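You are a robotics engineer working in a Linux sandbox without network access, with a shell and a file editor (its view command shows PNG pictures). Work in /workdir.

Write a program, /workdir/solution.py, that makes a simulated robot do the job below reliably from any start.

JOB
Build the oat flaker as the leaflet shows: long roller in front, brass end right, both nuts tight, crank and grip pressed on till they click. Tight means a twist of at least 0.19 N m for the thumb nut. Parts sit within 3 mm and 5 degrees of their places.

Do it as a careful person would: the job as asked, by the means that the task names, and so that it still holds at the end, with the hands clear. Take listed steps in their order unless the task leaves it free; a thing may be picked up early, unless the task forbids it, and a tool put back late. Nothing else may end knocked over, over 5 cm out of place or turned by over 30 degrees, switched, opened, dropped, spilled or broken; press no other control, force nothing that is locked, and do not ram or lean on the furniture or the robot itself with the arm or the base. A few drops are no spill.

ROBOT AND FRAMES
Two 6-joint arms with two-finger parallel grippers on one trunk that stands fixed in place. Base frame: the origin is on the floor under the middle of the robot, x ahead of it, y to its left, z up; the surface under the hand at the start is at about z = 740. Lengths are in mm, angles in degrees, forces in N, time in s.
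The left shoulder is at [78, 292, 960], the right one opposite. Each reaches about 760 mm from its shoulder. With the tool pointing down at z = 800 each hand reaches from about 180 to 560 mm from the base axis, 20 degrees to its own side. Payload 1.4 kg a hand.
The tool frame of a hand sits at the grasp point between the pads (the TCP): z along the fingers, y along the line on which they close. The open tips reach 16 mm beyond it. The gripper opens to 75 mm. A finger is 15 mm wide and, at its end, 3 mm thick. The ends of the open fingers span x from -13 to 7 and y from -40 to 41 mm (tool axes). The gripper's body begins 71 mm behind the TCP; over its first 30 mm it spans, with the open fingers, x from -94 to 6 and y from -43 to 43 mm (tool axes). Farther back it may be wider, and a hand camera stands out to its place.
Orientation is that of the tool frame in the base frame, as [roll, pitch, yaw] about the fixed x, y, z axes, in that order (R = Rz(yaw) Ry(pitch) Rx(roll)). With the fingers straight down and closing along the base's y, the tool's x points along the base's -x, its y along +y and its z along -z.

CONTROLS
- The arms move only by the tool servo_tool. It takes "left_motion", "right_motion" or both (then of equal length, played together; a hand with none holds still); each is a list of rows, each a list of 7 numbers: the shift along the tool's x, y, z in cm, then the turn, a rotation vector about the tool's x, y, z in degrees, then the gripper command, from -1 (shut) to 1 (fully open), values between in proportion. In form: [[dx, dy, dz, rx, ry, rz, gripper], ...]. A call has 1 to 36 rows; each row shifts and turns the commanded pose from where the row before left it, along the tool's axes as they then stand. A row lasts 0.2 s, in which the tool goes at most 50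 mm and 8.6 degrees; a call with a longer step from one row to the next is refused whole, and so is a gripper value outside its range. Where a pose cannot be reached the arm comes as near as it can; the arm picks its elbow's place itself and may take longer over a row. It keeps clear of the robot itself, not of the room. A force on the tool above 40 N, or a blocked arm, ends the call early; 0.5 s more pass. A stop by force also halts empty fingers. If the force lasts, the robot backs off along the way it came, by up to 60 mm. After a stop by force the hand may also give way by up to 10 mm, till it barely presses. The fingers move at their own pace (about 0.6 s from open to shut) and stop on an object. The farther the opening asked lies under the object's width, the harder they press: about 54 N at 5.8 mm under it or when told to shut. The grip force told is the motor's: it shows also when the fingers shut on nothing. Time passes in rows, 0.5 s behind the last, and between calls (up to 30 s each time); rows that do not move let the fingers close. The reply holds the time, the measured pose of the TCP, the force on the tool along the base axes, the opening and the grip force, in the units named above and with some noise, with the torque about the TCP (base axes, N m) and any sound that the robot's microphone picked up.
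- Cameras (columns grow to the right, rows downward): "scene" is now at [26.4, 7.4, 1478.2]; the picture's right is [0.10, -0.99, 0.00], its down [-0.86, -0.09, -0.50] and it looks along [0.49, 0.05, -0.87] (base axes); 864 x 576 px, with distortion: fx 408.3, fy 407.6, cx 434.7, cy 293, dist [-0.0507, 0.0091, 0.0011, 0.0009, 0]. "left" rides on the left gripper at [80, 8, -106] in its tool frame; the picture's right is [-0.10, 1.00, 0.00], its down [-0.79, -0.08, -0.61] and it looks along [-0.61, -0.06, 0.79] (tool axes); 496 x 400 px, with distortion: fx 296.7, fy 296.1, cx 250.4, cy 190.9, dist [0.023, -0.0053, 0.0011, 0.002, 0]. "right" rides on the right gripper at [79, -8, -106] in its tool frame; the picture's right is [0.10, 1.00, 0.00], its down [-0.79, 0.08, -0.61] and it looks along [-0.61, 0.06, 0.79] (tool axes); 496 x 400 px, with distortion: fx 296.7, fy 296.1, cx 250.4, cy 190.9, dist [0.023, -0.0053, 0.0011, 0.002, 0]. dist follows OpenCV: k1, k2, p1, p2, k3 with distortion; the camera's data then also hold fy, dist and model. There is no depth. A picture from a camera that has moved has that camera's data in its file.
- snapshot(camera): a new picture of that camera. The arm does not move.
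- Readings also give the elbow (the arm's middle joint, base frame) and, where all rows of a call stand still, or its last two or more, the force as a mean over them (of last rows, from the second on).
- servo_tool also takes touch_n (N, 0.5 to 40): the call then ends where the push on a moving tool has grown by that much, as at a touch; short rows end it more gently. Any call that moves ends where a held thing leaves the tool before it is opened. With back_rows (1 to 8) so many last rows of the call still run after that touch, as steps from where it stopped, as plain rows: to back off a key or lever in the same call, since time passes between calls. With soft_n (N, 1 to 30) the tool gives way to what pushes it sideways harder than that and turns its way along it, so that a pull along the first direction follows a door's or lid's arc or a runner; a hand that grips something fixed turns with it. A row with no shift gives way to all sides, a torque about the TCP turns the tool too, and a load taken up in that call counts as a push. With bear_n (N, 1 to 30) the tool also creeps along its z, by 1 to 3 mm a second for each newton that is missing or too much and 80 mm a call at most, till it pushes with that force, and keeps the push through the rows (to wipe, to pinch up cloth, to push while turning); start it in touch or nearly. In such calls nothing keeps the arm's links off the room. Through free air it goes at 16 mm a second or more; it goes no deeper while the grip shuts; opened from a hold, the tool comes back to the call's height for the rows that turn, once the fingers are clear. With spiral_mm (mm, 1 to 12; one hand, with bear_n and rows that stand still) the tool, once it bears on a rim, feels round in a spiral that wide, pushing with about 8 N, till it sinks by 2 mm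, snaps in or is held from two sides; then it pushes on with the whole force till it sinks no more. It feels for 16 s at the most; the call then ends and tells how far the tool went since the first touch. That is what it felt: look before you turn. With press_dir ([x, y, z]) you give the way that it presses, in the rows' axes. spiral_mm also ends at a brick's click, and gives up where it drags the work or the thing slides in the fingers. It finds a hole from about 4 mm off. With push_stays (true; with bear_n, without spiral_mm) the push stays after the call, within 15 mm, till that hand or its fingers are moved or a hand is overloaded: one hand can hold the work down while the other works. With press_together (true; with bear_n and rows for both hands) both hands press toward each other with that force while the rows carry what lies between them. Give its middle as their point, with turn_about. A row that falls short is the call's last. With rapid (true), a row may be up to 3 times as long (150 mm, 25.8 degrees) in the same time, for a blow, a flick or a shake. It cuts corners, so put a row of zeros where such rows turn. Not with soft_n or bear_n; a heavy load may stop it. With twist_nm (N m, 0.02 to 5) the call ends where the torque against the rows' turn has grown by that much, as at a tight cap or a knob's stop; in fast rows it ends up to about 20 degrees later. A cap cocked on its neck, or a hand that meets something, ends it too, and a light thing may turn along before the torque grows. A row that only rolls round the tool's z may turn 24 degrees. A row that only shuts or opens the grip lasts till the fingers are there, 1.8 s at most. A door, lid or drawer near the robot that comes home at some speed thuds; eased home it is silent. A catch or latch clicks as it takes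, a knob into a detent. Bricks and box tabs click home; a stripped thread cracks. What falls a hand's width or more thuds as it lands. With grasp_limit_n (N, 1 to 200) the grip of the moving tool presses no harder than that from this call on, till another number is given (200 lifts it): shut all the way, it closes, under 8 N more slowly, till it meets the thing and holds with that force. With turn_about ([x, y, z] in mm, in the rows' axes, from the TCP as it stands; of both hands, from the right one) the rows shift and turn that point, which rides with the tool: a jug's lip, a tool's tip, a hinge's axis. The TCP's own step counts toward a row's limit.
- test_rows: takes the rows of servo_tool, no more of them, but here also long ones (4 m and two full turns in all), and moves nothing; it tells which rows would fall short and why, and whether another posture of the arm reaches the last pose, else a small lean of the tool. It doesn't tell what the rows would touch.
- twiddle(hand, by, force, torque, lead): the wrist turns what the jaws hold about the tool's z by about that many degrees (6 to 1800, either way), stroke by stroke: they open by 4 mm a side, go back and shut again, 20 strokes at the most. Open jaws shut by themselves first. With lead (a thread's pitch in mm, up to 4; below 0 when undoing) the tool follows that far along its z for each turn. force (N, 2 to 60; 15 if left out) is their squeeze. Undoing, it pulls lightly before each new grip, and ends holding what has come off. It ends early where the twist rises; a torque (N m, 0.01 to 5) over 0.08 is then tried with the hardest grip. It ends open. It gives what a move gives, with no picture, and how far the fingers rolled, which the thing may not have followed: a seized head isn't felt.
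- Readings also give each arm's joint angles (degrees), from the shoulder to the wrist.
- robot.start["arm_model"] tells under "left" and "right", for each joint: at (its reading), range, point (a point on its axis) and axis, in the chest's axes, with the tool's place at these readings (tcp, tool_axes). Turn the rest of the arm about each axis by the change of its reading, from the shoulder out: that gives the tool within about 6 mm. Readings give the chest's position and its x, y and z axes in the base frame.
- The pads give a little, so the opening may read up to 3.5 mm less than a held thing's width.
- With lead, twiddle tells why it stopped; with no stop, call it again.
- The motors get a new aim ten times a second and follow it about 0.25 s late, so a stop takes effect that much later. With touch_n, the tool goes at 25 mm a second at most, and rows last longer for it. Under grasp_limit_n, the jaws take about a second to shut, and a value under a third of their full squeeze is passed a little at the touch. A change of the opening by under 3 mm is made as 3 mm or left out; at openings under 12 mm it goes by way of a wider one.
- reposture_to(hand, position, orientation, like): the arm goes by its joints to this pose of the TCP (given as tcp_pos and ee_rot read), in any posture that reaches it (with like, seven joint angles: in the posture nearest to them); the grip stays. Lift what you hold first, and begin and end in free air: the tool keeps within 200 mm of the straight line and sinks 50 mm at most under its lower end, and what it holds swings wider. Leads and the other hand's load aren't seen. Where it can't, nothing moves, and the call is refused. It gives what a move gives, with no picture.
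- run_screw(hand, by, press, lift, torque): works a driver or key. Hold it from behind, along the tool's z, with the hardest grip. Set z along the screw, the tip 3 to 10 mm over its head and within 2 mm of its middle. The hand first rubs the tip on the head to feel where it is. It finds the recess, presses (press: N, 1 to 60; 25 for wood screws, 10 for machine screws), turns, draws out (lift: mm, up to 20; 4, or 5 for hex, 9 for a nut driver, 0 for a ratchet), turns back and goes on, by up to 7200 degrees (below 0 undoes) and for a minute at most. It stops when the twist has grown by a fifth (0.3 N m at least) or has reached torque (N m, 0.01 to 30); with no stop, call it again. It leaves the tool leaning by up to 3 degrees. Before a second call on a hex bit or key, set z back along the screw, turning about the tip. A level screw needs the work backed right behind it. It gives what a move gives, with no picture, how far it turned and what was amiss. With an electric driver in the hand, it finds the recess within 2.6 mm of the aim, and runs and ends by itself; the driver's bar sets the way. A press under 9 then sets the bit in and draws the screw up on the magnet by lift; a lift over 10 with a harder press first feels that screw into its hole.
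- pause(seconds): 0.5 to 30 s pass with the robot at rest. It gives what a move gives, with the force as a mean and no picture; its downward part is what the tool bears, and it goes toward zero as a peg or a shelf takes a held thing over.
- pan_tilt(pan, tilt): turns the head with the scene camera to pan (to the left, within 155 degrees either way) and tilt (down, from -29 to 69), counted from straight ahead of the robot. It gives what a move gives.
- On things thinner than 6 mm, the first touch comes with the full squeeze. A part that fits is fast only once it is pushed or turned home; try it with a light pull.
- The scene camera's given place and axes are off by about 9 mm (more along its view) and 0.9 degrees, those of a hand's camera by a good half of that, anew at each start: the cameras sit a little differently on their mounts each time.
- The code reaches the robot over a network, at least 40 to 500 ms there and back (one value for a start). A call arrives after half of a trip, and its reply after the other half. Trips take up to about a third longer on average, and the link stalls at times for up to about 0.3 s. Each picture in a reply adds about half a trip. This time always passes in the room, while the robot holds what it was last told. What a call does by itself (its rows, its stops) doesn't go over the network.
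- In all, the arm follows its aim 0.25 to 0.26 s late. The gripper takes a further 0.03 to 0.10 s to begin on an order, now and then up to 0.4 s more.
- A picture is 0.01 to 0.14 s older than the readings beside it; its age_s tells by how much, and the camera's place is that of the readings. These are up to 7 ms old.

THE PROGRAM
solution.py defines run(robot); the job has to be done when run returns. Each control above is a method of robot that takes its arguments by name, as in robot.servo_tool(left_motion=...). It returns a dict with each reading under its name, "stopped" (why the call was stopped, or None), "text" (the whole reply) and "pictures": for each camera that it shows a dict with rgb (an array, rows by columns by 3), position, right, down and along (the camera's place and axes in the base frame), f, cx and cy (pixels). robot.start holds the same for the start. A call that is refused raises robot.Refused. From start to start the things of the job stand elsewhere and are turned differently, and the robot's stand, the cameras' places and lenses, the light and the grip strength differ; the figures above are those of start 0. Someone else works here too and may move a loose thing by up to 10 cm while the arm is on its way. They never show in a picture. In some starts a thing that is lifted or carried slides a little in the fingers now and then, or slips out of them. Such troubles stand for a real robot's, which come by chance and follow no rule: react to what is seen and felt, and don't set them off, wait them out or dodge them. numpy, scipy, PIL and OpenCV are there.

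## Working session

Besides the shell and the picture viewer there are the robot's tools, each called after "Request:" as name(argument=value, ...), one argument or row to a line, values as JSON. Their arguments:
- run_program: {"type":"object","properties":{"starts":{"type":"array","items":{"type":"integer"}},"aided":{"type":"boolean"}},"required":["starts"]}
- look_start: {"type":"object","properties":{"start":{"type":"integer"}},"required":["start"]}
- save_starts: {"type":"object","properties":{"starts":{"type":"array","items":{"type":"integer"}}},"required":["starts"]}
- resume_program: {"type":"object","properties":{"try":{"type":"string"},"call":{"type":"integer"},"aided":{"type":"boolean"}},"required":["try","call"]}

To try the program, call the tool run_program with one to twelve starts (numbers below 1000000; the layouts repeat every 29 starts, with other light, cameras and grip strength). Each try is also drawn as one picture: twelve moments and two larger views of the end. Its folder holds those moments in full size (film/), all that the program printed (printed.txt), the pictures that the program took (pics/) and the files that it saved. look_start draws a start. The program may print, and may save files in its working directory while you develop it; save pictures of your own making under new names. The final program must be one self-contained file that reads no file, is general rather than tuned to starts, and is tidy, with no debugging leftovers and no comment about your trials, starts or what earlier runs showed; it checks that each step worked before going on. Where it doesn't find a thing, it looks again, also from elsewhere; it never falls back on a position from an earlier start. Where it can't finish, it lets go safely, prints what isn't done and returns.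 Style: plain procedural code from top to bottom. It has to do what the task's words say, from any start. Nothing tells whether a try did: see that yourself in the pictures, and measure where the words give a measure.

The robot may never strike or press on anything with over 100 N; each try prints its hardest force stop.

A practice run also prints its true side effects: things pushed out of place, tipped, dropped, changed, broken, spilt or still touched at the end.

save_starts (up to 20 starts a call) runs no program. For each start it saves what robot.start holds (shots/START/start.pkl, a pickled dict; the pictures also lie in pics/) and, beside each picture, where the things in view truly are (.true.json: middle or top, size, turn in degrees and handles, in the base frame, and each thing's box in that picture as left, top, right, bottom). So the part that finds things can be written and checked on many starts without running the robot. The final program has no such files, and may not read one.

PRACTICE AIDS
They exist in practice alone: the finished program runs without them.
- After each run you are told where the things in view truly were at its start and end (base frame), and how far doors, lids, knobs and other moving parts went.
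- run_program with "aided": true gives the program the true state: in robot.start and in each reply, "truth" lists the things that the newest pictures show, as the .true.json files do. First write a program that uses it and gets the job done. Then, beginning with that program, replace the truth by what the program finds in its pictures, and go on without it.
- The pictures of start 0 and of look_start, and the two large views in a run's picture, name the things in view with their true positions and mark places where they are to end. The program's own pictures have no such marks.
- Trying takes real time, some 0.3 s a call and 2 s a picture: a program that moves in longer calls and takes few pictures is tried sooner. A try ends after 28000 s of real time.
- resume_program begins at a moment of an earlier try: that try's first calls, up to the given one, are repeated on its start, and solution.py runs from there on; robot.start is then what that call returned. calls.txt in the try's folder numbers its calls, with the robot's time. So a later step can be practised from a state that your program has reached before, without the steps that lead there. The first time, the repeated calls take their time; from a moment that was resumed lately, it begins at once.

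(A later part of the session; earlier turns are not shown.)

```bash
cd /workdir && cat src/j_handle.py src/g_move.py
```

```text
# ------------------------------------------------------------------ handling parts

IN_HAND = spread((0.4, 0.1, 0.4), (0.15, 0.7, 0.15))
ON_TABLE = spread((0.5, 0.5, 0.05), (0.03, 0.03, 0.3))


def track_loose(view, name):
    """Fits a thing, or the plainest part of it, that stands on the table and may have been nudged."""
    members = [other for other, thing in things.items() if thing["found"] and root_of(other) == name]
    plainest = max(members, key=lambda other: shown(view, other))
    seen = track(view, plainest, name, ON_TABLE, upright(where(name), PARTS[things[name]["kind"]]["centre"]))
    merits = confirm(view, set(members) - {plainest})
    return seen or max(merits.values(), default=0) > 0.5


def track_held(view, name):
    return track(view, name, name, IN_HAND, inv(things[name]["local"]))


def check_place(robot, hand, name):
    """Looks at a part that is about to be taken. If it has gone, finds it and starts the step anew."""
    view, root = look(robot, hand), root_of(name)
    confirm(view, [other for other in near(middle_of(name), 110) if root_of(other) != root])
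    if not track_loose(view, root) and shown(view, name) > 70 and not things[name]["vouched"]:
        point = middle_of(name)
        if not search(view, name, point, 130):
            view = look_at(robot, hand, point, 300)
            if not search(view, name, point, 150):
                belief["phantoms"].append((things[name]["kind"], where(name)))
                things[name]["found"] = False
        things[name]["vouched"] = things[name]["found"] and np.linalg.norm(middle_of(name) - point) < 3
        raise Mishap("the %s was not where it had been seen" % name)


def outside(hold, T):
    """The pose on a hold's way out from the tool pose T at which the open hand is well clear."""
    hand, world = hold["hand"], surroundings(hold["hand"])
    poses = [shift(*hold["way"] * share) @ T for share in (1.0, 1.5, 2.0, 2.5)]
    rooms = [room(robot_shapes(hand, U, hold["opening"]), world, 15) if slack(hand, U) > 0 else -1 for U in poses]
    return poses[np.argmax(np.array(rooms) - 1.5 * np.arange(4) - 99 * (np.minimum.accumulate(rooms) < 2))]


def reach_for(robot, name, hold):
    """Brings the open fingers round a part."""
    hand, shape = hold["hand"], PARTS[things[name]["kind"]]
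    grasp = grasps_of(shape)["pose"][hold["g"]]
    regauge(name, nearest_alike(shape, where(name), hold["pose"]))
    if not arms[OTHER[hand]]["busy"]:
        park(robot, OTHER[hand])
    start = inv(where(name)) @ outside(hold, where(name) @ grasp)
    travel(robot, hand, where(name) @ start, hold["opening"])
    arms[hand]["hold"] = hold
    for share in (0.55, 0.0):
        check_place(robot, hand, name)
        T = where(name) @ grasp
        if slack(hand, T) < -2 or room(robot_shapes(hand, T, hold["opening"]), surroundings(hand), 0, TABLE - 1) < -0.5:
            raise Mishap("the %s has to be taken another way" % name)
        settle(robot, hand, shift(*hold["way"] * share) @ T, 3.0 if share else 1.3, 2.0 if share else 1.0)


def take(robot, name, hold, out):
    """Grasps a part and draws it out of its place."""
    hand, shape = hold["hand"], PARTS[things[name]["kind"]]
    arm, grasp, width = arms[hand], grasps_of(shape)["pose"][hold["g"]], grasps_of(shape)["width"][hold["g"]]
    reach_for(robot, name, hold)
    set_opening(robot, hand, 0)
    things[name]["vouched"] = False
    if not width - 4.5 < arm["width"] < width + 2.5 or arm["width"] < 0.3:
        loosen(name, 8 * ON_TABLE, upright(where(name), shape["centre"]))
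        raise Mishap("the fingers missed the %s" % name)
    attach(name, hand)
    loosen(name, spread((0.5, 3, 0.5), (3, 1.0, 3)), inv(things[name]["local"]))
    expect(name, inv(grasp), spread((30, 0.25, 30), (0.6, 45, 0.6)), inv(things[name]["local"]))
    arm.update(holds=name, span=width)
    T = arm["exit"] = shift(*out) @ where(hand)
    glide(robot, hand, T, 8)
    note_trail(hand)
    if gap(where(hand), T)[0] > 6:
        glide(robot, hand, T, 8)
    track_held(look(robot, hand), name)


def let_go(robot, name, hold, parent):
    """Opens the hand where it is and draws it back."""
    hand = hold["hand"]
    attach(name, parent)
    arms[hand].update(holds=None, span=0.0, exit=outside(hold, where(hand)))
    set_opening(robot, hand, hold["opening"])
    glide(robot, hand, arms[hand]["exit"], 10)
    note_trail(hand)


def set_down(robot, name, hold):
    """Puts the part that a hand holds on the table."""
    hand, shape = hold["hand"], PARTS[things[name]["kind"]]

    def tool(height):
        return shift(z=height) @ hold["pose"] @ inv(things[name]["local"])

    travel(robot, hand, tool(25))
    view = look(robot, hand)
    track_held(view, name)
    confirm(view, near(hold["pose"][:3, 3], 130))
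    settle(robot, hand, tool(7), 3.0, 2.0)
    glide(robot, hand, tool(-5), 3)
    offset = apply(where(name), shape["centre"]) - apply(hold["pose"], shape["centre"])
    let_go(robot, name, hold, None)
    lay(name, shift(*offset[:2]) @ hold["pose"], 2.0, 3.0)
    things[name]["fell"] = abs(hold["pose"][2, :3] @ shape["rests"][0][2, :3]) < 0.99 or things[name]["fell"]
    check_place(robot, hand, name)


def way_out(name):
    """How a part is first lifted."""
    return Z * (45 if things[name]["kind"] in ("long", "short") else 25)


def move_aside(robot, name, finals=()):
    """Puts a part down elsewhere; with final holds given, so that it comes nearer to being held in one of them."""
    start = stance(name, where(name), way_out(name))
    holds = stopover(name, start, finals)
    if not holds:
        raise Mishap("the %s cannot be reached" % name)
    take(robot, name, holds[0], start["out"])
    set_down(robot, name, holds[1])


def put_away(robot, hand):
    """Puts down what a hand holds, wherever that can be done with the grasp that it has."""
    name, g = arms[hand]["holds"], arms[hand]["hold"]["g"]
    shape = PARTS[things[name]["kind"]]
    poses, crowding = spare_poses(name)
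    for k, in ranked(hold_costs(shape, poses, [arms[hand]["hold"]]) + crowding, 60):
        hold = is_free(name, poses[k]) and checked_hold(stance(name, poses[k]), HANDS.index(hand), g)
        if hold:
            return set_down(robot, name, hold)
    raise Mishap("there is no room to put the %s down" % name)


def recover(robot):
    """Takes both hands out of the work and empties them."""
    for hand, arm in arms.items():
        arm["busy"] = False
        if not arm["holds"] and arm["opening"] < 5:
            set_opening(robot, hand, arm["hold"]["opening"])
        goal, arm["exit"] = arm["exit"], None
        if goal is not None and gap(where(hand), goal)[0] > 8:
            glide(robot, hand, goal, 6)
    for hand, arm in arms.items():
        if arm["holds"]:
            put_away(robot, hand)


def fetch(robot, names, pose, out, **wishes):
    """Takes one of the named parts so that it can be brought to a pose. Returns its name and the hold at that pose."""
    names = sorted(names, key=lambda name: np.linalg.norm(middle_of(name) - pose[:3, 3]))
    for _ in range(4):
        for name in names:
            start, end = stance(name, where(name), way_out(name)), stance(name, pose, out, **wishes)
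            holds = common_grasp(start, end)
            if holds:
                take(robot, name, holds[0], start["out"])
                return name, holds[1]
        finals = varied_holds(stance(names[0], pose, out, **wishes))
        if not finals:
            raise Mishap("the place of the %s cannot be reached" % names[0])
        move_aside(robot, names[0], finals)
    raise Mishap("the %s cannot be held as needed" % names[0])


# ------------------------------------------------------------------ fitting parts together

def seat_for(name, hold, host, seat, out):
    """A seat as the hand has to meet it, given that the part may be held in another of its like poses."""
    shape = PARTS[things[name]["kind"]]
    lever = min(130, 3 * shape["radius"]) if shape["spin"] is None and out[2] else 0
    return dict(name=name, hand=hold["hand"], host=host, local=seat @ hold["like"], out=out, lever=lever)


def tool_over(fit, height):
    return where(fit["host"]) @ shift(*fit["out"] * height) @ fit["local"] @ inv(things[fit["name"]]["local"])


def height_of(fit):
    return (apply(inv(where(fit["host"])), where(fit["name"])[:3, 3]) - fit["local"][:3, 3]) @ fit["out"]


def inward(fit):
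    return -where(fit["host"])[:3, :3] @ fit["out"]


def inspect(robot, fit):
    view = look(robot, fit["hand"])
    held = track_held(view, fit["name"])
    return track_loose(view, "base") and held


def lead(robot, fit, heights, force, share, **options):
    """Aims the part at these heights over its seat, one a row, with a push behind it.

    Meanwhile it is stirred sideways and about its way with a fading share of the push, so that it finds its fit."""
    hand, way = fit["hand"], inward(fit)
    point = where(fit["name"])[:3, 3]
    first = np.cross(way, X if abs(way[0]) < 0.7 else Y)
    first /= np.linalg.norm(first)
    phases, rows = dice.uniform(0, 2 * np.pi, 5), []
    for k, height in enumerate(heights):
        wave = np.sin(2 * np.pi * k / np.array([6.1, 4.6, 9.7, 5.3, 4.0]) + phases) * (k < len(heights) - 1)
        push = force * min(1, (k + 1) / 3)
        aside = share * min(push, 5) * (1 - 0.6 * k / len(heights))
        wrench = push * way + aside * (wave[0] * first + wave[1] * np.cross(way, first)), fit["lever"] * aside * wave[2] * way
        rows.append(joint_aim(hand, tool_over(fit, height)) + lead_for(hand, where(hand), point, *wrench) + 1.3 * FRICTION * np.r_[wave[[3, 4, 4]], 0, 0, 0])
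    return play_joints(robot, {hand: rows}, **options)


def line_up(robot, fit, height):
    """Holds the part still, by sight, straight over its seat."""
    hand = fit["hand"]
    for _ in range(4):
        settle(robot, hand, tool_over(fit, height), tries=1)
        inspect(robot, fit)
        off = untwist(inv(where(fit["name"])) @ where(fit["host"]) @ shift(*fit["out"] * height_of(fit)) @ fit["local"])
        if np.linalg.norm(off[:3]) < 1.1 and np.degrees(np.linalg.norm(off[3:])) < 0.8:
            return


def enter(robot, fit, gate):
    """Leads a part from free air into the first thing that guides it."""
    for attempt in range(5):
        line_up(robot, fit, gate + 4)
        lead(robot, fit, gate + np.array([3, 2, 1, 0, -1, -2, -3.5, -5, -5]), 0, 0)
        for share in (0.4 + 0.05 * attempt, 0.6 + 0.05 * attempt):
            if height_of(fit) > gate - 2.5:
                lead(robot, fit, [gate - 2] * 20, 3.5, share)
        if height_of(fit) < gate - 2.5:
            return
        relax(robot, fit["hand"])
        lead(robot, fit, gate + np.array([1, 4, 7, 7]), 0, 0)
    raise Mishap("the %s would not go in" % fit["name"])


def slide_home(robot, fit, gates):
    """Leads a part on along what guides it, through further gates, to its seat."""
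    stuck = 0
    while height_of(fit) > (1.2 if stuck < 2 else 2.5):
        before = height_of(fit)
        if stuck > 4:
            raise Mishap("the %s jammed" % fit["name"])
        if stuck:
            lead(robot, fit, [before - 1] * 20, 2.5 + 2 * stuck, 0.7)
        else:
            goal = max(0, before - 36, *[gate - 3 for gate in gates if gate < before - 2])
            lead(robot, fit, np.r_[np.arange(before - 3, goal, -3), goal, goal, goal], 2.0, 0.7)
        stuck = 0 if height_of(fit) < before - 2 and (stuck or height_of(fit) < goal + 2) else stuck + 1
        if stuck == 3 or stuck == 2 and height_of(fit) < 6:
            relax(robot, fit["hand"])
            inspect(robot, fit)
    relax(robot, fit["hand"])


def bring(robot, fit, gate):
    """Carries a held part to just before its seat's first gate."""
    travel(robot, fit["hand"], tool_over(fit, gate + 22))
    inspect(robot, fit)
    settle(robot, fit["hand"], tool_over(fit, gate + 8), tries=1)


def insert(robot, fit, gates):
    bring(robot, fit, gates[0])
    enter(robot, fit, gates[0])
    slide_home(robot, fit, gates)


def check_seated(robot, fit, seat):
    """Makes sure by a picture that a part that was let go sits in its seat."""
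    name = fit["name"]
    put(name, fit["host"], seat, spread(0.4, 0.5))
    view = look(robot, fit["hand"])
    things[name]["found"] = False
    track_loose(view, "base")
    things[name]["found"] = True
    seen = track(view, name, name, spread(0.5, 0.7), upright(where(name), PARTS[things[name]["kind"]]["centre"]))
    distance, angle = gap(things[name]["local"], seat)
    if not seen or distance > 2.5 or angle > 4:
        raise Mishap("the %s does not sit in its place" % name)
    expect(name, seat, spread(0.3, 0.4))
    things[name]["placed"] = True


# ------------------------------------------------------------------ moving

class Mishap(Exception):
    """A step did not go as meant and has to be tried again."""


PLATFORM = hull_of([box((-100, 160), 420, (700, 862))], 15.0)
PARKED = {hand: shift(220, 520 * SIDE[hand], 1010) @ turn(2, 40 * SIDE[hand]) @ DOWN for hand in HANDS}
OTHER = dict(left="right", right="left")
LOW_POINTS = {hand: np.vstack([PALM["points"][:8] + (0, 0, 4), apply(MOUNT[hand], LENS["points"]) + (5, 0, 0)]) for hand in HANDS}
dice = np.random.default_rng(0)


def reading_in(reply, hand):
    roll, pitch, yaw = reply[hand + "_ee_rot"]
    return shift(*reply[hand + "_tcp_pos"]) @ turn(2, yaw) @ turn(1, pitch) @ turn(0, roll)


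def note_reply(reply):
    for hand, arm in arms.items():
        note_reading(hand, reading_in(reply, hand))
        arm.update(width=reply[hand + "_grip_width"], force=np.array(reply[hand + "_ft_force"]))
    belief["clicks"] += "click" in reply["text"]


def slack(hand, T):
    """How many degrees the tightest joint has to spare with the tool truly at T; below zero T is out of reach."""
    error, foot = arms[hand]["error"], shoulder(hand)
    q = joints_for(hand, foot @ inv(twist(error[15:21])) @ inv(foot) @ T) - np.degrees(error[:6])
    return np.minimum(q - JOINT_LOW, JOINT_HIGH - q).min(-1)


def bounded(items):
    """Shapes with their poses, berths and bounding boxes."""
    points = [apply(T, shape["points"]) for shape, T, _ in items]
    return dict(items=items, low=np.array([P.min(0) for P in points]), high=np.array([P.max(0) for P in points]))


def load_of(hand, T):
    name = arms[hand]["holds"]
    return [(PARTS[things[name]["kind"]], T @ things[name]["local"], 0.0)] if name else []


def surroundings(hand, skip=(), idle=None):
    """All that a hand must keep clear of; `idle` is where the other hand will be."""
    other = OTHER[hand]
    T = where(other) if idle is None else idle
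    items = [(PARTS[thing["kind"]], where(name), 12.0 if thing["kind"] == "leaflet" else 0.0) for name, thing in things.items()
             if thing["kind"] and thing["found"] and name not in skip and thing["parent"] != hand]
    return bounded(items + [(PLATFORM, EYE, 0.0)] + [(shape, U, berth + 12) for shape, U, berth in robot_shapes(other, T, 75)])


def room(shapes, world, most, floor=TABLE):
    """The least distance from the shapes to the world and the table, as far as it is under `most`."""
    for shape, T, berth in shapes:
        P = apply(T, shape["points"])
        low, high = P.min(0), P.max(0)
        most = min(most, low[2] - floor - berth)
        for k in np.flatnonzero(((world["low"] < high + most + berth + 22) & (world["high"] > low - most - berth - 22)).all(1)):
            other, U, more = world["items"][k]
            if (world["low"][k] < high + most + berth + more).all() and (world["high"][k] > low - most - berth - more).all():
                most = min(most, clearance(other, U, shape, T, most + berth + more + 0.01) - berth - more)
        if most < -1:
            break
    return most


def play(robot, paths, **options):
    """Sends each hand through its list of aims, one a row, with the opening that is set for it."""
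    count = max(len(path) for path in paths.values())
    for first in range(0, count, 36):
        rows = {}
        for hand, path in paths.items():
            arm, rows[hand + "_motion"] = arms[hand], []
            for k in range(first, min(first + 36, count)):
                aim = path[min(k, len(path) - 1)]
                step = untwist(inv(arm["aim"]) @ aim)
                rows[hand + "_motion"].append([*map(float, step[:3] / 10), *map(float, np.degrees(step[3:])), float(arm["opening"] / 37.5 - 1)])
                arm["aim"] = arm["aim"] @ twist(step)
        reply = robot.servo_tool(**rows, **options)
        note_reply(reply)
        lost = [hand for hand, arm in arms.items() if arm["holds"] and (
            arm["width"] < 0.3 * arm["span"] - 0.5 or "(%s hand): the held thing left" % hand in (reply["stopped"] or ""))]
        if lost or reply["stopped"] or "out of reach" in reply["text"]:
            for hand in paths:
                arms[hand]["aim"] = arms[hand]["reading"]
            for hand in lost:
                note_drop(hand)
            raise Mishap(reply["stopped"] or ("a part slipped out" if lost else "a pose was out of reach"))
    return reply


def note_drop(hand):
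    name = arms[hand]["holds"]
    arms[hand].update(holds=None, span=0.0)
    lay(name, where(name))
    things[name].update(found=False, fell=True)


def line(A, B, step, degrees=7.0):
    """Poses along the straight way from A to B, with shorter steps toward the end."""
    distance, angle = gap(A, B)
    n = int(max(distance / step, angle / degrees) * 1.3) + 1
    return [blend(A, B, 1 - (1 - (k + 1) / n) ** 1.3) for k in range(n)]


def joint_aim(hand, goal):
    """The joint angles to aim at, so that the tool truly comes to the goal."""
    return joints_for(hand, reading_for(hand, goal)) + arms[hand]["trail"]


def note_trail(hand, share=1.0):
    """Notes by how much the joints of a hand in free air trail their aims."""
    arm = arms[hand]
    arm["trail"] = arm["trail"] + share * (joints_for(hand, arm["aim"]) - joints_for(hand, arm["reading"]) - arm["trail"])


def play_joints(robot, rows, **options):
    """Sends each hand through its rows of joint angles."""
    paths = {hand: [arms[hand]["aim"]] for hand in rows}
    for row in zip(*rows.values()):
        goals = {hand: chain(hand, q)[-1] for hand, q in zip(rows, row)}
        count = 1 + int(max(max(np.divide(gap(paths[hand][-1], T), (45, 8.3))) for hand, T in goals.items()))
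        for hand, T in goals.items():
            paths[hand] += [blend(paths[hand][-1], T, (k + 1) / count) for k in range(count)]
    return play(robot, {hand: path[1:] for hand, path in paths.items()}, **options)


def glide(robot, hand, goal, step=12.0, shake=False):
    """Moves the tool straight to a goal. A fading shake at the end frees the joints of their friction."""
    rows = [joint_aim(hand, T) for T in line(where(hand), goal, step)]
    if shake:
        rows = rows[:-1] + [rows[-1] + size * FRICTION for size in np.repeat([1.6, -1.35, 1.1, -0.8, 0.5], 2)] + rows[-1:]
    play_joints(robot, {hand: rows})


def settle(robot, hand, goal, mm=1.2, degrees=0.8, tries=2):
    """Brings the tool closely to a goal in free air."""
    for _ in range(tries):
        glide(robot, hand, goal, 9, True)
        distance, angle = gap(where(hand), goal)
        note_trail(hand, 1.0 if distance > 2 else 0.6)
        if distance < mm and angle < degrees:
            return


def lead_for(hand, T, point, force, torque=0.0):
    """By how much the aims of the soft joints have to lead for the tool at T to bear on a point with a force (N) and torque (N mm)."""
    frames = chain(hand, joints_for(hand, T))
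    return np.array([F[:3, axis] @ (np.cross(point - F[:3, 3], force) + torque) for F, axis in zip(frames, JOINT_AXES)]) / STIFFNESS


def relax(robot, *hands):
    """Lets hands stop pushing."""
    play_joints(robot, {hand: np.linspace(joints_for(hand, arms[hand]["aim"]), joint_aim(hand, where(hand)), 4)[1:] for hand in hands})


def set_opening(robot, hand, opening):
    arms[hand]["opening"] = min(opening, 75.0)
    play(robot, {hand: [arms[hand]["aim"]] * 3})


def route(hand, goal, width, berth):
    """Joint angles to pass through on a way to the goal that keeps a berth from all things, or None."""
    world, start = surroundings(hand), where(hand)

    def shapes(T):
        return load_of(hand, T) + robot_shapes(hand, T, width)

    ends = [(T, room(shapes(T), world, berth + 2)) for T in (start, goal)]

    def free(a, b):
        n = int(np.abs(b - a) @ (0.4, 0.4, 0.3, 0.2, 0.2, 0.15) / 1.2) + 1
        for k in sorted(range(1, n + 1), key=lambda k: -(k & -k)):
            T = chain(hand, a + (b - a) * k / n)[-1]
            need = min(berth, *[least - 1.5 + berth / 120 * np.dot(gap(T, end), (1, 1.5)) for end, least in ends])
            if room(shapes(T), world, need) < need:
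                return False
        return True

    def raised(q, by, nod):
        return np.clip(q + (0, -by, 0, by * nod, 0, 0), JOINT_LOW, JOINT_HIGH)

    a, b = joints_for(hand, start), joints_for(hand, goal)
    if free(a, b):
        return [a, b]
    trees = [[[a]], [[b]]]
    lifts = [(by, nod) for by in (10, 20, 32) for nod in (1, 0)]
    for n in range(300):
        own, far = trees[n % 2], trees[1 - n % 2]
        if n < 2 * len(lifts):
            path = own[0]
            q = raised(path[-1], *lifts[n // 2])
        else:
            path = own[dice.integers(len(own))]
            q = raised(path[-1] + dice.normal(size=6) * (12, 8, 14, 16, 16, 25) * dice.uniform(0.2, 1.5), dice.uniform(0, 15), dice.uniform())
        if free(path[-1], q):
            own.append(path + [q])
            for other in sorted(far, key=lambda other: np.abs(other[-1] - q).sum() - 30 * (len(other) > 1))[:2]:
                if free(q, other[-1]):
                    whole = own[-1] + other[::-1]
                    return whole[::-1] if n % 2 else whole
    return None


def travel(robot, hand, goal, opening=None):
    """Moves a hand round all that is in its way, and sets its opening meanwhile."""
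    arm = arms[hand]
    width = arm["span"] if arm["holds"] else max(arm["width"], opening or 0)
    corners = route(hand, goal, width, 18.0) or route(hand, goal, width, 10.0) or route(hand, goal, width, 5.0)
    if not corners:
        raise Mishap("no free way for the %s hand" % hand)
    if opening is not None:
        arm["opening"] = min(opening, 75.0)
    if gap(arm["aim"], arm["reading"])[0] > 5:
        arm["aim"] = arm["reading"]
    corners = [joints_for(hand, arm["aim"])] + [joints_for(hand, reading_for(hand, chain(hand, q)[-1])) for q in corners[1:]]
    path, fastest = [arm["aim"]], 30.0 if arm["holds"] else 45.0
    for a, b in zip(corners, corners[1:]):
        poses = [chain(hand, q)[-1] for q in np.linspace(a, b, 2 + int(np.abs(b - a).max() / 0.6))]
        for T, after in zip(poses[1:], poses[2:]):
            distance, angle = gap(path[-1], after)
            if distance > min(fastest, 10 + 0.6 * min(gap(T, end)[0] for end in (poses[0], poses[-1]))) or angle > 8:
                path.append(T)
        path.append(poses[-1])
    arm["exit"] = None
    play(robot, {hand: path[1:] + path[-1:]})
    arm["exit"] = goal
    note_trail(hand)


def park(robot, hand, opening=None):
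    if gap(where(hand), PARKED[hand])[0] > 30:
        travel(robot, hand, PARKED[hand], opening)
```

```bash
cd /workdir && cat src/h_plan.py src/c_parts.py src/i_look.py
```

```text
# ------------------------------------------------------------------ choosing how to hold a part

PAD_POINTS = (((-5, 0), 0.0), ((-1.5, 7), 0.2), ((0.5, 13), 0.7), ((4.3, 13.4), 1.1), ((-3.3, 13.4), 1.1))
STANDOFF = 45.0


def grasps_of(shape):
    """All ways to pinch a part: the tool's pose in the part's frame, the width, and how poor a hold it is."""
    if "grasps" not in shape:
        rows = []
        for centre, axis, width, fault in shape["pinches"]:
            across = np.cross(axis, X if abs(axis[0]) < 0.7 else Y)
            across = -Z if abs(axis[2]) < 0.01 else across
            lever = shape["centre"] - centre
            poor = fault + 0.008 * np.linalg.norm(lever) + 0.012 * abs(np.cross(lever, Z) @ axis)
            for side in BOTH:
                for angle in range(0, 360, 15):
                    for (x, z), shallow in PAD_POINTS:
                        rows.append((frame(centre, side * axis, across) @ turn(1, angle) @ shift(-x, 0, -z), width, poor + shallow, fault))
        shape["grasps"] = dict(zip(("pose", "width", "cost", "fault"), map(np.array, zip(*rows))), fits={})
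    return shape["grasps"]


def openings_for(width):
    return [min(75.0, max(width + more, 13.0)) for more in (16, 10, 6)]


def self_fit(shape, g):
    """The openings with which the hand is clear of the part itself in this grasp."""
    grasps = grasps_of(shape)
    if g not in grasps["fits"]:
        world, T = bounded([(shape, EYE, 0.0)]), grasps["pose"][g]
        body = [(PALM, T, 3.0), (LENS, T @ MOUNT["left"], 12.0)]
        good = room(body, world, 1.0, -1e6) >= 1 and room(finger_shapes(T, grasps["width"][g] + 3), world, 0.5, -1e6) >= 0.5
        grasps["fits"][g] = [width for width in openings_for(grasps["width"][g])
                             if good and room(finger_shapes(T, width), world, 1.2, -1e6) >= 1.2]
    return grasps["fits"][g]


def pose_cost(hand, T, width, ways=()):
    """How awkward tool poses are for a hand, with these shifts of them; infinite if out of reach or in the table."""
    spare = slack(hand, T)
    for way in ways:
        spare = np.minimum(spare, slack(hand, shift(*way) @ T) + 1)
    tips = T[..., 2, 3] + 16 * T[..., 2, 2] + np.minimum(-5 * T[..., 2, 0], 6.3 * T[..., 2, 0]) - np.abs(T[..., 2, 1]) * (width / 2 + 6)
    body = T[..., 2, 3] + (T[..., 2, :3] @ LOW_POINTS[hand].T).min(-1)
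    cost = 3.0 / (1 + np.maximum(spare, 0) / 4) + 0.5 * (1 + T[..., 2, 2]) + 0.05 * np.maximum(TABLE + 25 - body, 0)
    return np.where((spare > 0.5) & (tips > TABLE + 0.8) & (body > TABLE + 3) & (T[..., 2, 2] < 0.1), cost, np.inf)


def access(hand, T, openings, world):
    """An opening and a straight way out from the tool pose T, past all things, or None."""
    up = Z - T[2, 1] * T[:3, 1]
    for opening in openings:
        if room(robot_shapes(hand, T, opening), world, 0.7) < 0.7:
            continue
        for way in (-T[:3, 2], up - T[:3, 2], up):
            way = way * STANDOFF / (np.linalg.norm(way) + 1e-9)
            if slack(hand, shift(*way) @ T) > 0 and all(
                    room(robot_shapes(hand, shift(*way * share) @ T, opening), world, need) >= need
                    for share, need in ((1.0, 5.0), (0.2, 0.7), (0.45, 0.7), (0.7, 1.5))):
                return opening, way
    return None


def stance(name, pose, out=25 * Z, fine=False, axial=False, likes=None):
    """The costs of all grasps on a part at a pose that it leaves or reaches along `out`, by hand, like pose and grasp."""
    shape = PARTS[things[name]["kind"]]
    grasps, likes = grasps_of(shape), shape["alike"] if likes is None else likes
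    T = (pose @ likes)[:, None] @ grasps["pose"]
    cost = np.array([pose_cost(hand, T, grasps["width"], (out,)) for hand in HANDS])
    if fine:
        cost[:, :, grasps["fault"] >= ROUGH] = np.inf
    if axial:
        cost[:, :, (grasps["pose"][:, 2, 2] > -0.999) | (np.abs(grasps["pose"][:, :2, 3]).max(1) > 2)] = np.inf
    worlds = [surroundings(hand, (name,), None if arms[OTHER[hand]]["busy"] else PARKED[OTHER[hand]]) for hand in HANDS]
    return dict(shape=shape, pose=pose, likes=likes, out=out, tools=T, cost=cost, worlds=worlds, known={})


def checked_hold(at, h, g):
    """The cheapest way for a hand to take a grasp without touching anything else, or None."""
    if (h, g) not in at["known"]:
        at["known"][h, g] = None
        shape, hand, openings = at["shape"], HANDS[h], self_fit(at["shape"], g)
        for v in np.argsort(at["cost"][h, :, g])[:8] if openings else ():
            if not np.isfinite(at["cost"][h, v, g]):
                break
            T, width, pose = at["tools"][v, g], grasps_of(shape)["width"][g], at["pose"] @ at["likes"][v]
            found = access(hand, T, openings, bounded(at["worlds"][h]["items"] + [(shape, pose, 0.0)]))
            shares = np.linspace(0, 1, 2 + int(np.linalg.norm(at["out"]) / 25))[1:]
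            if found and all(room(robot_shapes(hand, shift(*at["out"] * share) @ T, width), at["worlds"][h], 0.7) >= 0.7 for share in shares):
                cramped = 4 - room(finger_shapes(T, width), at["worlds"][h], 4.0, TABLE - 2)
                cost = at["cost"][h, v, g] + 0.06 * (width + 16 - found[0]) + 0.4 * cramped
                at["known"][h, g] = dict(hand=hand, g=g, like=at["likes"][v], opening=found[0], way=found[1], cost=cost, pose=pose)
                break
    return at["known"][h, g]


def ranked(cost, most):
    order = np.argsort(cost, axis=None)[:most]
    return [np.unravel_index(k, cost.shape) for k in order[np.isfinite(cost.ravel()[order])]]


def common_grasp(start, end):
    """The best grasp that is good both where a part is and where it goes."""
    own = grasps_of(start["shape"])["cost"]
    cost = start["cost"].min(1) + end["cost"].min(1) + own
    best, least = None, np.inf
    for h, g in ranked(cost, 900):
        if cost[h, g] >= least - 0.1:
            break
        holds = checked_hold(end, h, g) and (checked_hold(start, h, g), checked_hold(end, h, g))
        if holds and holds[0] and holds[0]["cost"] + holds[1]["cost"] + own[g] < least:
            best, least = holds, holds[0]["cost"] + holds[1]["cost"] + own[g]
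    return best


def varied_holds(at, most=40):
    """Good holds on a part, one for each direction from which a hand can come."""
    grasps, found = grasps_of(at["shape"]), {}
    for h, g in ranked(at["cost"].min(1) + grasps["cost"], 1200):
        key = (h, *np.round(grasps["pose"][g, :3, 1:3].ravel(), 2))
        if key not in found and len(found) < most and checked_hold(at, h, g):
            found[key] = checked_hold(at, h, g)
    return list(found.values())


def hold_costs(shape, poses, holds):
    """For each pose of a part, the cost of the best of these holds there."""
    grasps, best = grasps_of(shape), np.full(len(poses), np.inf)
    for hold in holds:
        T = poses[:, None] @ (shape["alike"] @ grasps["pose"][hold["g"]])
        cost = pose_cost(hold["hand"], T, grasps["width"][hold["g"]], (25 * Z,)).min(1)
        best = np.minimum(best, cost + hold["cost"] + grasps["cost"][hold["g"]])
    return best


def only(at, holds):
    """A stance limited to the grasps of these holds."""
    cost = np.full_like(at["cost"], np.inf)
    for hold in holds:
        h = HANDS.index(hold["hand"])
        cost[h, :, hold["g"]] = at["cost"][h, :, hold["g"]] + hold["cost"]
    return cost


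def spare_poses(name):
    """Poses in which a part could be put down, clear of all else and of the room that is kept for the work, and how crowded each is."""
    shape = PARTS[things[name]["kind"]]
    spots = np.array([(x, y, TABLE) for x in range(260, 640, 15) for y in range(-520, 540, 15)], float)
    apart = 25 - (spots[:, :2] @ belief["bench"][:, :2].T + belief["bench"][:, 2]).max(1) * 2
    for other, T in known_shapes(name) + belief["reserved"]:
        P = apply(inv(T), spots + (0, 0, 10))
        apart = np.minimum(apart, np.linalg.norm(P - np.clip(P, other["low"], other["high"]), axis=1) - 0.12 * other["high"][2])
    apart -= min(shape["radius"], np.linalg.norm(shape["points"] - shape["centre"], axis=1).max())
    far = np.hypot(spots[:, 0] - 60, np.abs(spots[:, 1]) - 300)
    crowding, kept = 0.03 * np.maximum(40 - apart, 0) + 0.004 * np.maximum(far - 400, 0), []
    for k in np.argsort(crowding):
        if len(kept) < 45 and apart[k] > -0.4 * shape["radius"] and all(np.linalg.norm(spots[k] - spots[j]) > 40 for j in kept):
            kept.append(k)
    rests = shape["rests"][1:] if things[name]["kind"] in ("long", "short") else shape["rests"]
    rows = [(shift(*spots[k]) @ turn(2, yaw) @ rest, crowding[k] + 0.7 * (r >= shape["usual"]))
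            for r, rest in enumerate(rests) for k in kept for yaw in range(0, 360 // len(shape["twins"]), 30)]
    if not rows:
        raise Mishap("there is no room to put the %s down" % name)
    return tuple(map(np.array, zip(*rows)))


def is_free(name, pose):
    return all(clearance(PARTS[things[name]["kind"]], pose, other, T, 14.0) >= 14 for other, T in known_shapes(name) + belief["reserved"])


def stopover(name, start, finals):
    """A grasp and a spare pose from which the part is nearer to being held in one of the final holds."""
    shape = start["shape"]
    firsts = varied_holds(start)
    poses, crowding = spare_poses(name)
    putting = hold_costs(shape, poses, firsts) + crowding + 0.002 * np.linalg.norm(poses[:, :3, 3] - start["pose"][:3, 3], axis=1)
    for _ in range(3):
        taking = hold_costs(shape, poses, finals) if finals else np.zeros(len(poses))
        for k, in ranked(putting + taking, 40):
            if is_free(name, poses[k]):
                there = stance(name, poses[k])
                holds = common_grasp(start, dict(there, cost=only(there, firsts)))
                if holds and (not finals or varied_holds(dict(there, cost=only(there, finals)), 1)):
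                    return holds
        sides = {}
        for k, in ranked(taking + crowding, len(poses)):
            sides.setdefault(tuple(np.round(poses[k, 2, :3], 1)), []).append(k)
        finals = [hold for ks in sides.values() for k in ks[:60:20] for hold in varied_holds(stance(name, poses[k]), 25)]
    return None


# ------------------------------------------------------------------ the parts
# Each part has the axes of the finished flaker: x to the right, y to the back, z up.

BOTH = (-1, 1)
X, Y, Z = np.eye(3)
ROUGH = 2.0


def span(side, a, b):
    return sorted((side * a, side * b))


def walls(levels, thick, colour):
    """A square funnel through levels of (height, half length, half width)."""
    found = []
    for pair in zip(levels, levels[1:]):
        for s in BOTH:
            for along in BOTH:
                found.append(solid([((s, u)[::along][0] * (x - d), (s, u)[::along][1] * (y - d), z)
                                    for z, x, y in pair for d in (0, thick) for u in BOTH], colour))
    return found


def resting(shape, down):
    """The pose in which a shape lies on z = 0, over the origin, with about this side down."""
    planes = ConvexHull(shape["points"]).equations
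    way = -(planes[:, :3] @ shape["centre"] + planes[:, 3]) / np.maximum(planes[:, :3] @ down, 1e-9)
    up = -down if shape["spin"] is not None else -planes[way.argmin(), :3]
    T = inv(frame(shape["centre"], np.cross(up, X if abs(up[0]) < 0.7 else Y), up))
    return shift(z=-apply(T, shape["points"])[:, 2].min()) @ T


def flat(width, axis, *centres, fault=0.0):
    """Places where a part can be pinched along an axis. From a fault of ROUGH on, that is only good for moving it."""
    return [(np.array(centre, float), axis, width, fault) for centre in centres]


def around(width, axis, *centres, angles=range(0, 180, 15), fault=0.0):
    """Places where something round can be pinched from all sides."""
    return [pinch for a in angles for pinch in flat(width, apply(turn(axis, a), np.eye(3)[(axis + 2) % 3]), *centres, fault=fault)]


def part(solids, holes=(), centre=None, downs=(-Z,), usual=1, spin=None, twin=None, pinches=(), step=2.5):
    """A part's shape with the sides it can lie on (`downs`, of which the first `usual` are likely),
    the axis it is round about (`spin`) and the axis of a half turn that changes nothing (`twin`)."""
    shape = model(solids, holes, step)
    shape.update(centre=shape["mid"] if centre is None else np.array(centre, float), usual=usual, spin=spin, pinches=pinches,
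                 twins=[EYE] if twin is None else [EYE, turn(twin, 180)])
    spins = [EYE] if spin is None else [turn(spin, a) for a in range(0, 360, 15)]
    return dict(shape, rests=[resting(shape, down) for down in downs], alike=np.array([A @ B for A in shape["twins"] for B in spins]))


def roller(end, **more):
    solids = [rod(0, (0, 0), 18, (-30.8, 30.8), "steel"), *[rod(0, (0, 0), 3.9, span(s, 30.8, 72), "steel") for s in BOTH], *end]
    shape = part(solids, centre=(0, 0, 0), spin=0, pinches=flat(36, Y, (0, 0, 0), (-16, 0, 0), (16, 0, 0)), **more)
    return dict(shape, rests=[shift(z=28), shift(z=18)])


PARTS = dict(
    base=part([box(88.2, 68.8, (0, 13.2), "green"), box(35.6, 68.3, (13.2, 18.7), "wood"),
               *[box(span(s, 54.4, 87.9), 68.3, (13.2, 18.7), "wood") for s in BOTH],
               *[box(span(s, 35.6, 54.4), span(t, 55.3, 68.3), (13.2, 18.7), "wood") for s in BOTH for t in BOTH],
               box(29.5, (51, 60.4), (18.7, 30.1), "wood"), *[rod(2, (45 * s, 0), 2.85, (13.2, 148), "steel") for s in BOTH]],
              centre=(0, 0, 15)),
    cheek=part([box(8.9, 55, (0, 75), "wood"), box(8.9, 10.2, (75, 105), "wood"),
                *[box(8.9, span(s, 27, 55), (75, 105), "wood") for s in BOTH]], [(2, (0, 0), 3.5, 105)],
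               downs=(-Z, X, Y, Z), twin=2,
               pinches=flat(18, X, *[(0, y, z) for y in (0, 20, 40) for z in (15, 40, 62)], (0, 0, 90), (0, 41, 90))
               + flat(28, Y, (0, 41, 92), fault=ROUGH) + flat(20.4, Y, (0, 0, 92), fault=ROUGH)),
    bearing=part([box(12.6, 4.3, (0, 7.7), "bronze"), *[box(12.6, span(s, 4.3, 7.83), (0, 30), "bronze") for s in BOTH],
                  *[box(span(s, 9.5, 12.6), span(t, 7.83, 11.05), (0, 30), "bronze") for s in BOTH for t in BOTH]],
                 downs=(-Z, X, Y, Z), twin=2, step=1.5,
                 pinches=flat(25.2, X, (0, 0, 15), (0, 0, 20)) + flat(22.1, Y, (0, 0, 15), fault=ROUGH) + flat(30, Z, (0, 0, 15), fault=ROUGH)),
    short=roller([], twin=2),
    long=roller([rod(0, (0, 0), 3.9, (72, 98), "brass")]),
    keeper=part([box(8.95, 55, (13.3, 25), "brown"), *[box(8.9, span(s, 14.85, 22.45), (0, 13.3), "brown") for s in BOTH]],
                [(2, (0, 0), 3.5, 25)], centre=(0, 0, 17), downs=(-Z, X, Z), twin=2,
                pinches=flat(18, X, *[(0, y, 19) for y in (0, 19, 38, 48)]) + flat(11.7, Z, (0, 0, 19), (0, 38, 19), fault=ROUGH)
                + around(21, 1, *[(0, y, 19) for y in (0, 35, 47)], angles=(30, 45, 60, 120, 135, 150), fault=2 * ROUGH)),
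    deck=part([*[box(span(s, 23.5, 60), 55, (0, 7.7), "green") for s in BOTH], *[box(23.5, span(s, 17.6, 55), (0, 7.7), "green") for s in BOTH]],
              [(2, (45 * s, 0), 3.7, 7.7) for s in BOTH], twin=2,
              pinches=flat(36.5, X, *[(41.75, y, 4.5) for y in (-9, 0, 9)]) + flat(37.4, Y, *[(x, 36.3, 4.5) for x in (-13, 0, 13)])),
    nut=part([rod(2, (0, 0), 12.25, (0, 16), "brass")], downs=(-Z, X), spin=2, step=1.5,
             pinches=flat(24.5, Y, (0, 0, 9)) + flat(16, Z, (0, 0, 8), fault=ROUGH)),
    crank=part([rod(0, (0, 0), 11, (0, 15.4), "red"), box((0, 9.65), 7.25, (-71, -7), "red"), rod(0, (0, -62.7), 3.7, (9.65, 27.8), "steel")],
               [(0, (0, 0), 5.3, 0)], centre=(7, 0, -27), downs=(-Y, Y, -X, X), usual=2,
               pinches=flat(15.4, X, (7.7, 0, 0)) + flat(9.65, X, (4.8, 0, -24), (4.8, 0, -40)) + flat(22, Y, (7.7, 0, 0)) + flat(14.5, Y, (4.8, 0, -30))),
    grip=part([rod(0, (0, 0), 10.6, (0, 47), "brown")], downs=(-X, -Z), usual=2, spin=0, step=2.0, pinches=flat(21.2, Y, (24, 0, 0), (34, 0, 0))),
    hopper=part(walls([(0, 21.2, 16), (6.5, 21.2, 16)], 3, "cream") + walls([(6.5, 24.7, 18.5), (24.1, 24.7, 18.5), (70.1, 48, 43), (88, 48, 43)], 3, "cream"),
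                centre=(0, 0, 53), downs=(-Z, X, Y, Z), twin=2,
                pinches=flat(3, X, *[(46.5, y, 80) for y in (-24, 0, 24)]) + flat(3, Y, *[(x, 41.5, 80) for x in (-28, 0, 28)])
                + flat(49.4, X, (0, 0, 14)) + flat(37, Y, (0, 0, 14))),
    lid=part([box(44.3, 39.3, (0, 7.5), "wood"), box(50, 45, (7.5, 13.2), "wood"), rod(2, (0, 0), 7.6, (13.2, 23.9), "brown"),
              rod(2, (0, 0), 10.9, (23.9, 34), "brown")], centre=(0, 0, 9), twin=2, pinches=around(21.8, 2, (0, 0, 28))),
    box=part([box(35, 50.1, (0, 3.4), "wood"), *walls([(3.4, 35, 50.1), (45, 35, 50.1)], 3.85, "wood"),
              rod(1, (0, 26), 5, (-59.3, -50.1), "brown"), rod(1, (0, 26), 7.7, (-67.8, -59.3), "brown")], centre=(0, -3, 18), downs=(-Z, X, -X),
             pinches=flat(3.85, X, *[(33.1 * s, y, 35) for s in BOTH for y in (-30, 0, 30)]) + flat(3.85, Y, (0, 48.2, 35), (0, -48.2, 40))
             + around(15.4, 1, (0, -63.5, 26))),
    rack=part([box(58.3, 50.2, (0, 5.8), "wood"), *[box(span(s, 45.4, 55.3), y, z, "wood") for s in BOTH for y, z in (
        (50.2, (5.8, 24)), (31.2, (24, 30.6)), ((39.6, 50.2), (24, 30.6)), ((-50.2, -39.6), (24, 30.6)))]], twin=2),
    leaflet=part([solid([(x, y + d, z) for x in (-218, 218) for y, z in ((0, 0), (154, 268)) for d in (0, 3)], "paper")], step=8.0))
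PARTS["leaflet"].update(rests=[shift(y=-77)], yaws=(-130, -50))


# ------------------------------------------------------------------ looking

STOCK = dict(base=1, deck=1, box=1, lid=1, leaflet=1, hopper=1, long=1, short=1, rack=1, cheek=2, crank=1, keeper=2, grip=1, nut=2,
             bearing=4)
FIXTURES = ("leaflet", "rack")
LOOKOUTS = [(x, y, TABLE) for x in (330, 560) for y in (-380, -130, 120, 340, 540)]


def begin(robot):
    arms.clear()
    things.clear()
    belief.update(cov=np.zeros((0, 0)), white={}, phantoms=[], reserved=[], clicks=0)
    for hand in HANDS:
        reading, picture = reading_in(robot.start, hand), robot.start["pictures"][hand]
        arms[hand] = dict(error=ARM_USUAL.copy(), block=new_block(ARM_SPREAD), reading=reading, aim=reading, opening=75.0, holds=None,
                          span=0.0, busy=False, exit=None, trail=np.zeros(6), given=inv(reading) @ camera_place(picture),
                          mount=find_mount(new_view(picture), hand, robot.start[hand + "_grip_width"]))
    note_reply(robot.start)
    add_thing("scene", None)
    for kind, count in STOCK.items():
        for k in range(count):
            add_thing(kind if count == 1 else "%s %d" % (kind, k + 1), kind)


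def look(robot, camera):
    view = new_view(robot.snapshot(camera=camera)["pictures"][camera])
    view.update(rides=camera, mount=EYE, shades=[])
    if camera in HANDS:
        arm = arms[camera]
        note_reading(camera, camera_place(view) @ inv(arm["given"]))
        if arm["mount"] is None and arm["width"] > 70:
            arm["mount"] = find_mount(view, camera, arm["width"])
        view["mount"] = MOUNT[camera] if arm["mount"] is None else arm["mount"]
        view["shades"] = [(shape, inv(view["mount"]) @ T) for shape, T in own_shades(camera, max(arm["width"], arm["span"]))]
    for hand in set(HANDS) - {camera}:
        T = where(hand)
        links = robot_shapes(hand, T, arms[hand]["width"]) + [(UPPER_LINK, chain(hand, joints_for(hand, T))[1], 0)]
        view["shades"] += [(shape, inv(camera_of(view)) @ U) for shape, U, _ in links]
    return view


def nearest_hand(point):
    return "left" if point[1] > 0 else "right"


def look_at(robot, hand, point, far, aside=0):
    """Takes a picture of a place with a hand's camera, from this far and, if it can, this much from the side."""
    world = surroundings(hand)
    for more, swing, tilt in itertools.product((0, 50, 110, 180), (aside, aside / 2, 0, -25), (0, 18, -15, 35, 50)):
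        T = turn(2, heading(point - shoulder(hand)[:3, 3]) + swing) @ turn(1, -tilt) @ DOWN
        T[:3, 3] = point - apply(T @ MOUNT[hand], (0, 0, far + more))
        if slack(hand, T) > 4 and room(robot_shapes(hand, T, 75), world, 35) >= 35:
            travel(robot, hand, T, 75)
            return look(robot, hand)
    raise Mishap("no place to look from")


def middle_of(name):
    return apply(where(name), PARTS[things[name]["kind"]]["mid"])


def loose_things():
    return [name for name, thing in things.items() if thing["found"] and thing["parent"] is None]


def near(point, reach):
    """The known things round a place that are not in a hand."""
    return [name for name, thing in things.items() if thing["found"] and thing["parent"] not in HANDS and name != "leaflet"
            and np.linalg.norm(middle_of(name) - point) < reach + PARTS[thing["kind"]]["radius"] / 2]


def missing():
    return [name for name, thing in things.items() if thing["kind"] and not thing["found"]]


def hunt(robot):
    """Looks from close by, all over the table, for the parts that the head camera does not show."""
    for aside in (0, 40, -40):
        spots = [np.array(spot) for spot in LOOKOUTS]
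        last_seen = [middle_of(name) for name in missing() if things[name]["fell"]]
        for spot in [np.array([*point[:2], TABLE]) for point in last_seen] + spots:
            if not set(missing()) - set(FIXTURES):
                return
            hand = nearest_hand(spot)
            park(robot, OTHER[hand])
            try:
                view = look_at(robot, hand, spot, 300, aside)
            except Mishap:
                continue
            confirm(view, near(spot, 160))
            for name in missing():
                if name != "leaflet":
                    search(view, name, spot, 200, 0.52)


def survey(robot):
    """Finds all things with the head camera, and ties both hands' cameras to it by way of the base."""
    note_reply(robot.pan_tilt(pan=5, tilt=60))
    for hand in HANDS:
        park(robot, hand, 75)
    put("scene", None, camera_place(robot.snapshot(camera="scene")["pictures"]["scene"]), spread((9, 9, 12), 1.0))
    view = look(robot, "scene")
    for name in missing():
        search(view, name, least=0.35 if name == "base" else 0.47)
    if not things["base"]["found"]:
        hunt(robot)
    for hand in HANDS:
        fits = 0
        for aside, far in ((0, 340), (30, 320), (-25, 380), (15, 420)):
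            fits += fits < 2 and tie_in(look_at(robot, hand, apply(where("base"), (0, 0, 30)), far, aside * SIDE[hand]))
        park(robot, hand)
    hunt(robot)
    belief["bench"] = ConvexHull([P[:2] for shape, T in known_shapes(None) for P in apply(T, shape["points"]) if P[2] < TABLE + 15]).equations


def refresh(robot):
    """Checks with the head camera that the loose things are still where they were, and finds those that are not."""
    for hand in HANDS:
        park(robot, hand)
    view, gone = look(robot, "scene"), []
    for name in loose_things():
        shape = PARTS[things[name]["kind"]]
        if name != "base" and name not in FIXTURES and shown(view, name) > 0.6 * whole_length(view, shape, inv(camera_of(view)) @ where(name)):
            if judged(view, name, covers_for(view, name))["merit"] < 0.4:
                gone.append(name)
    for name in gone:
        search(view, name, middle_of(name), 135)
    for name in missing():
        if name not in FIXTURES and not search(view, name, middle_of(name), 135):
            search(view, name)
    hunt(robot)
```

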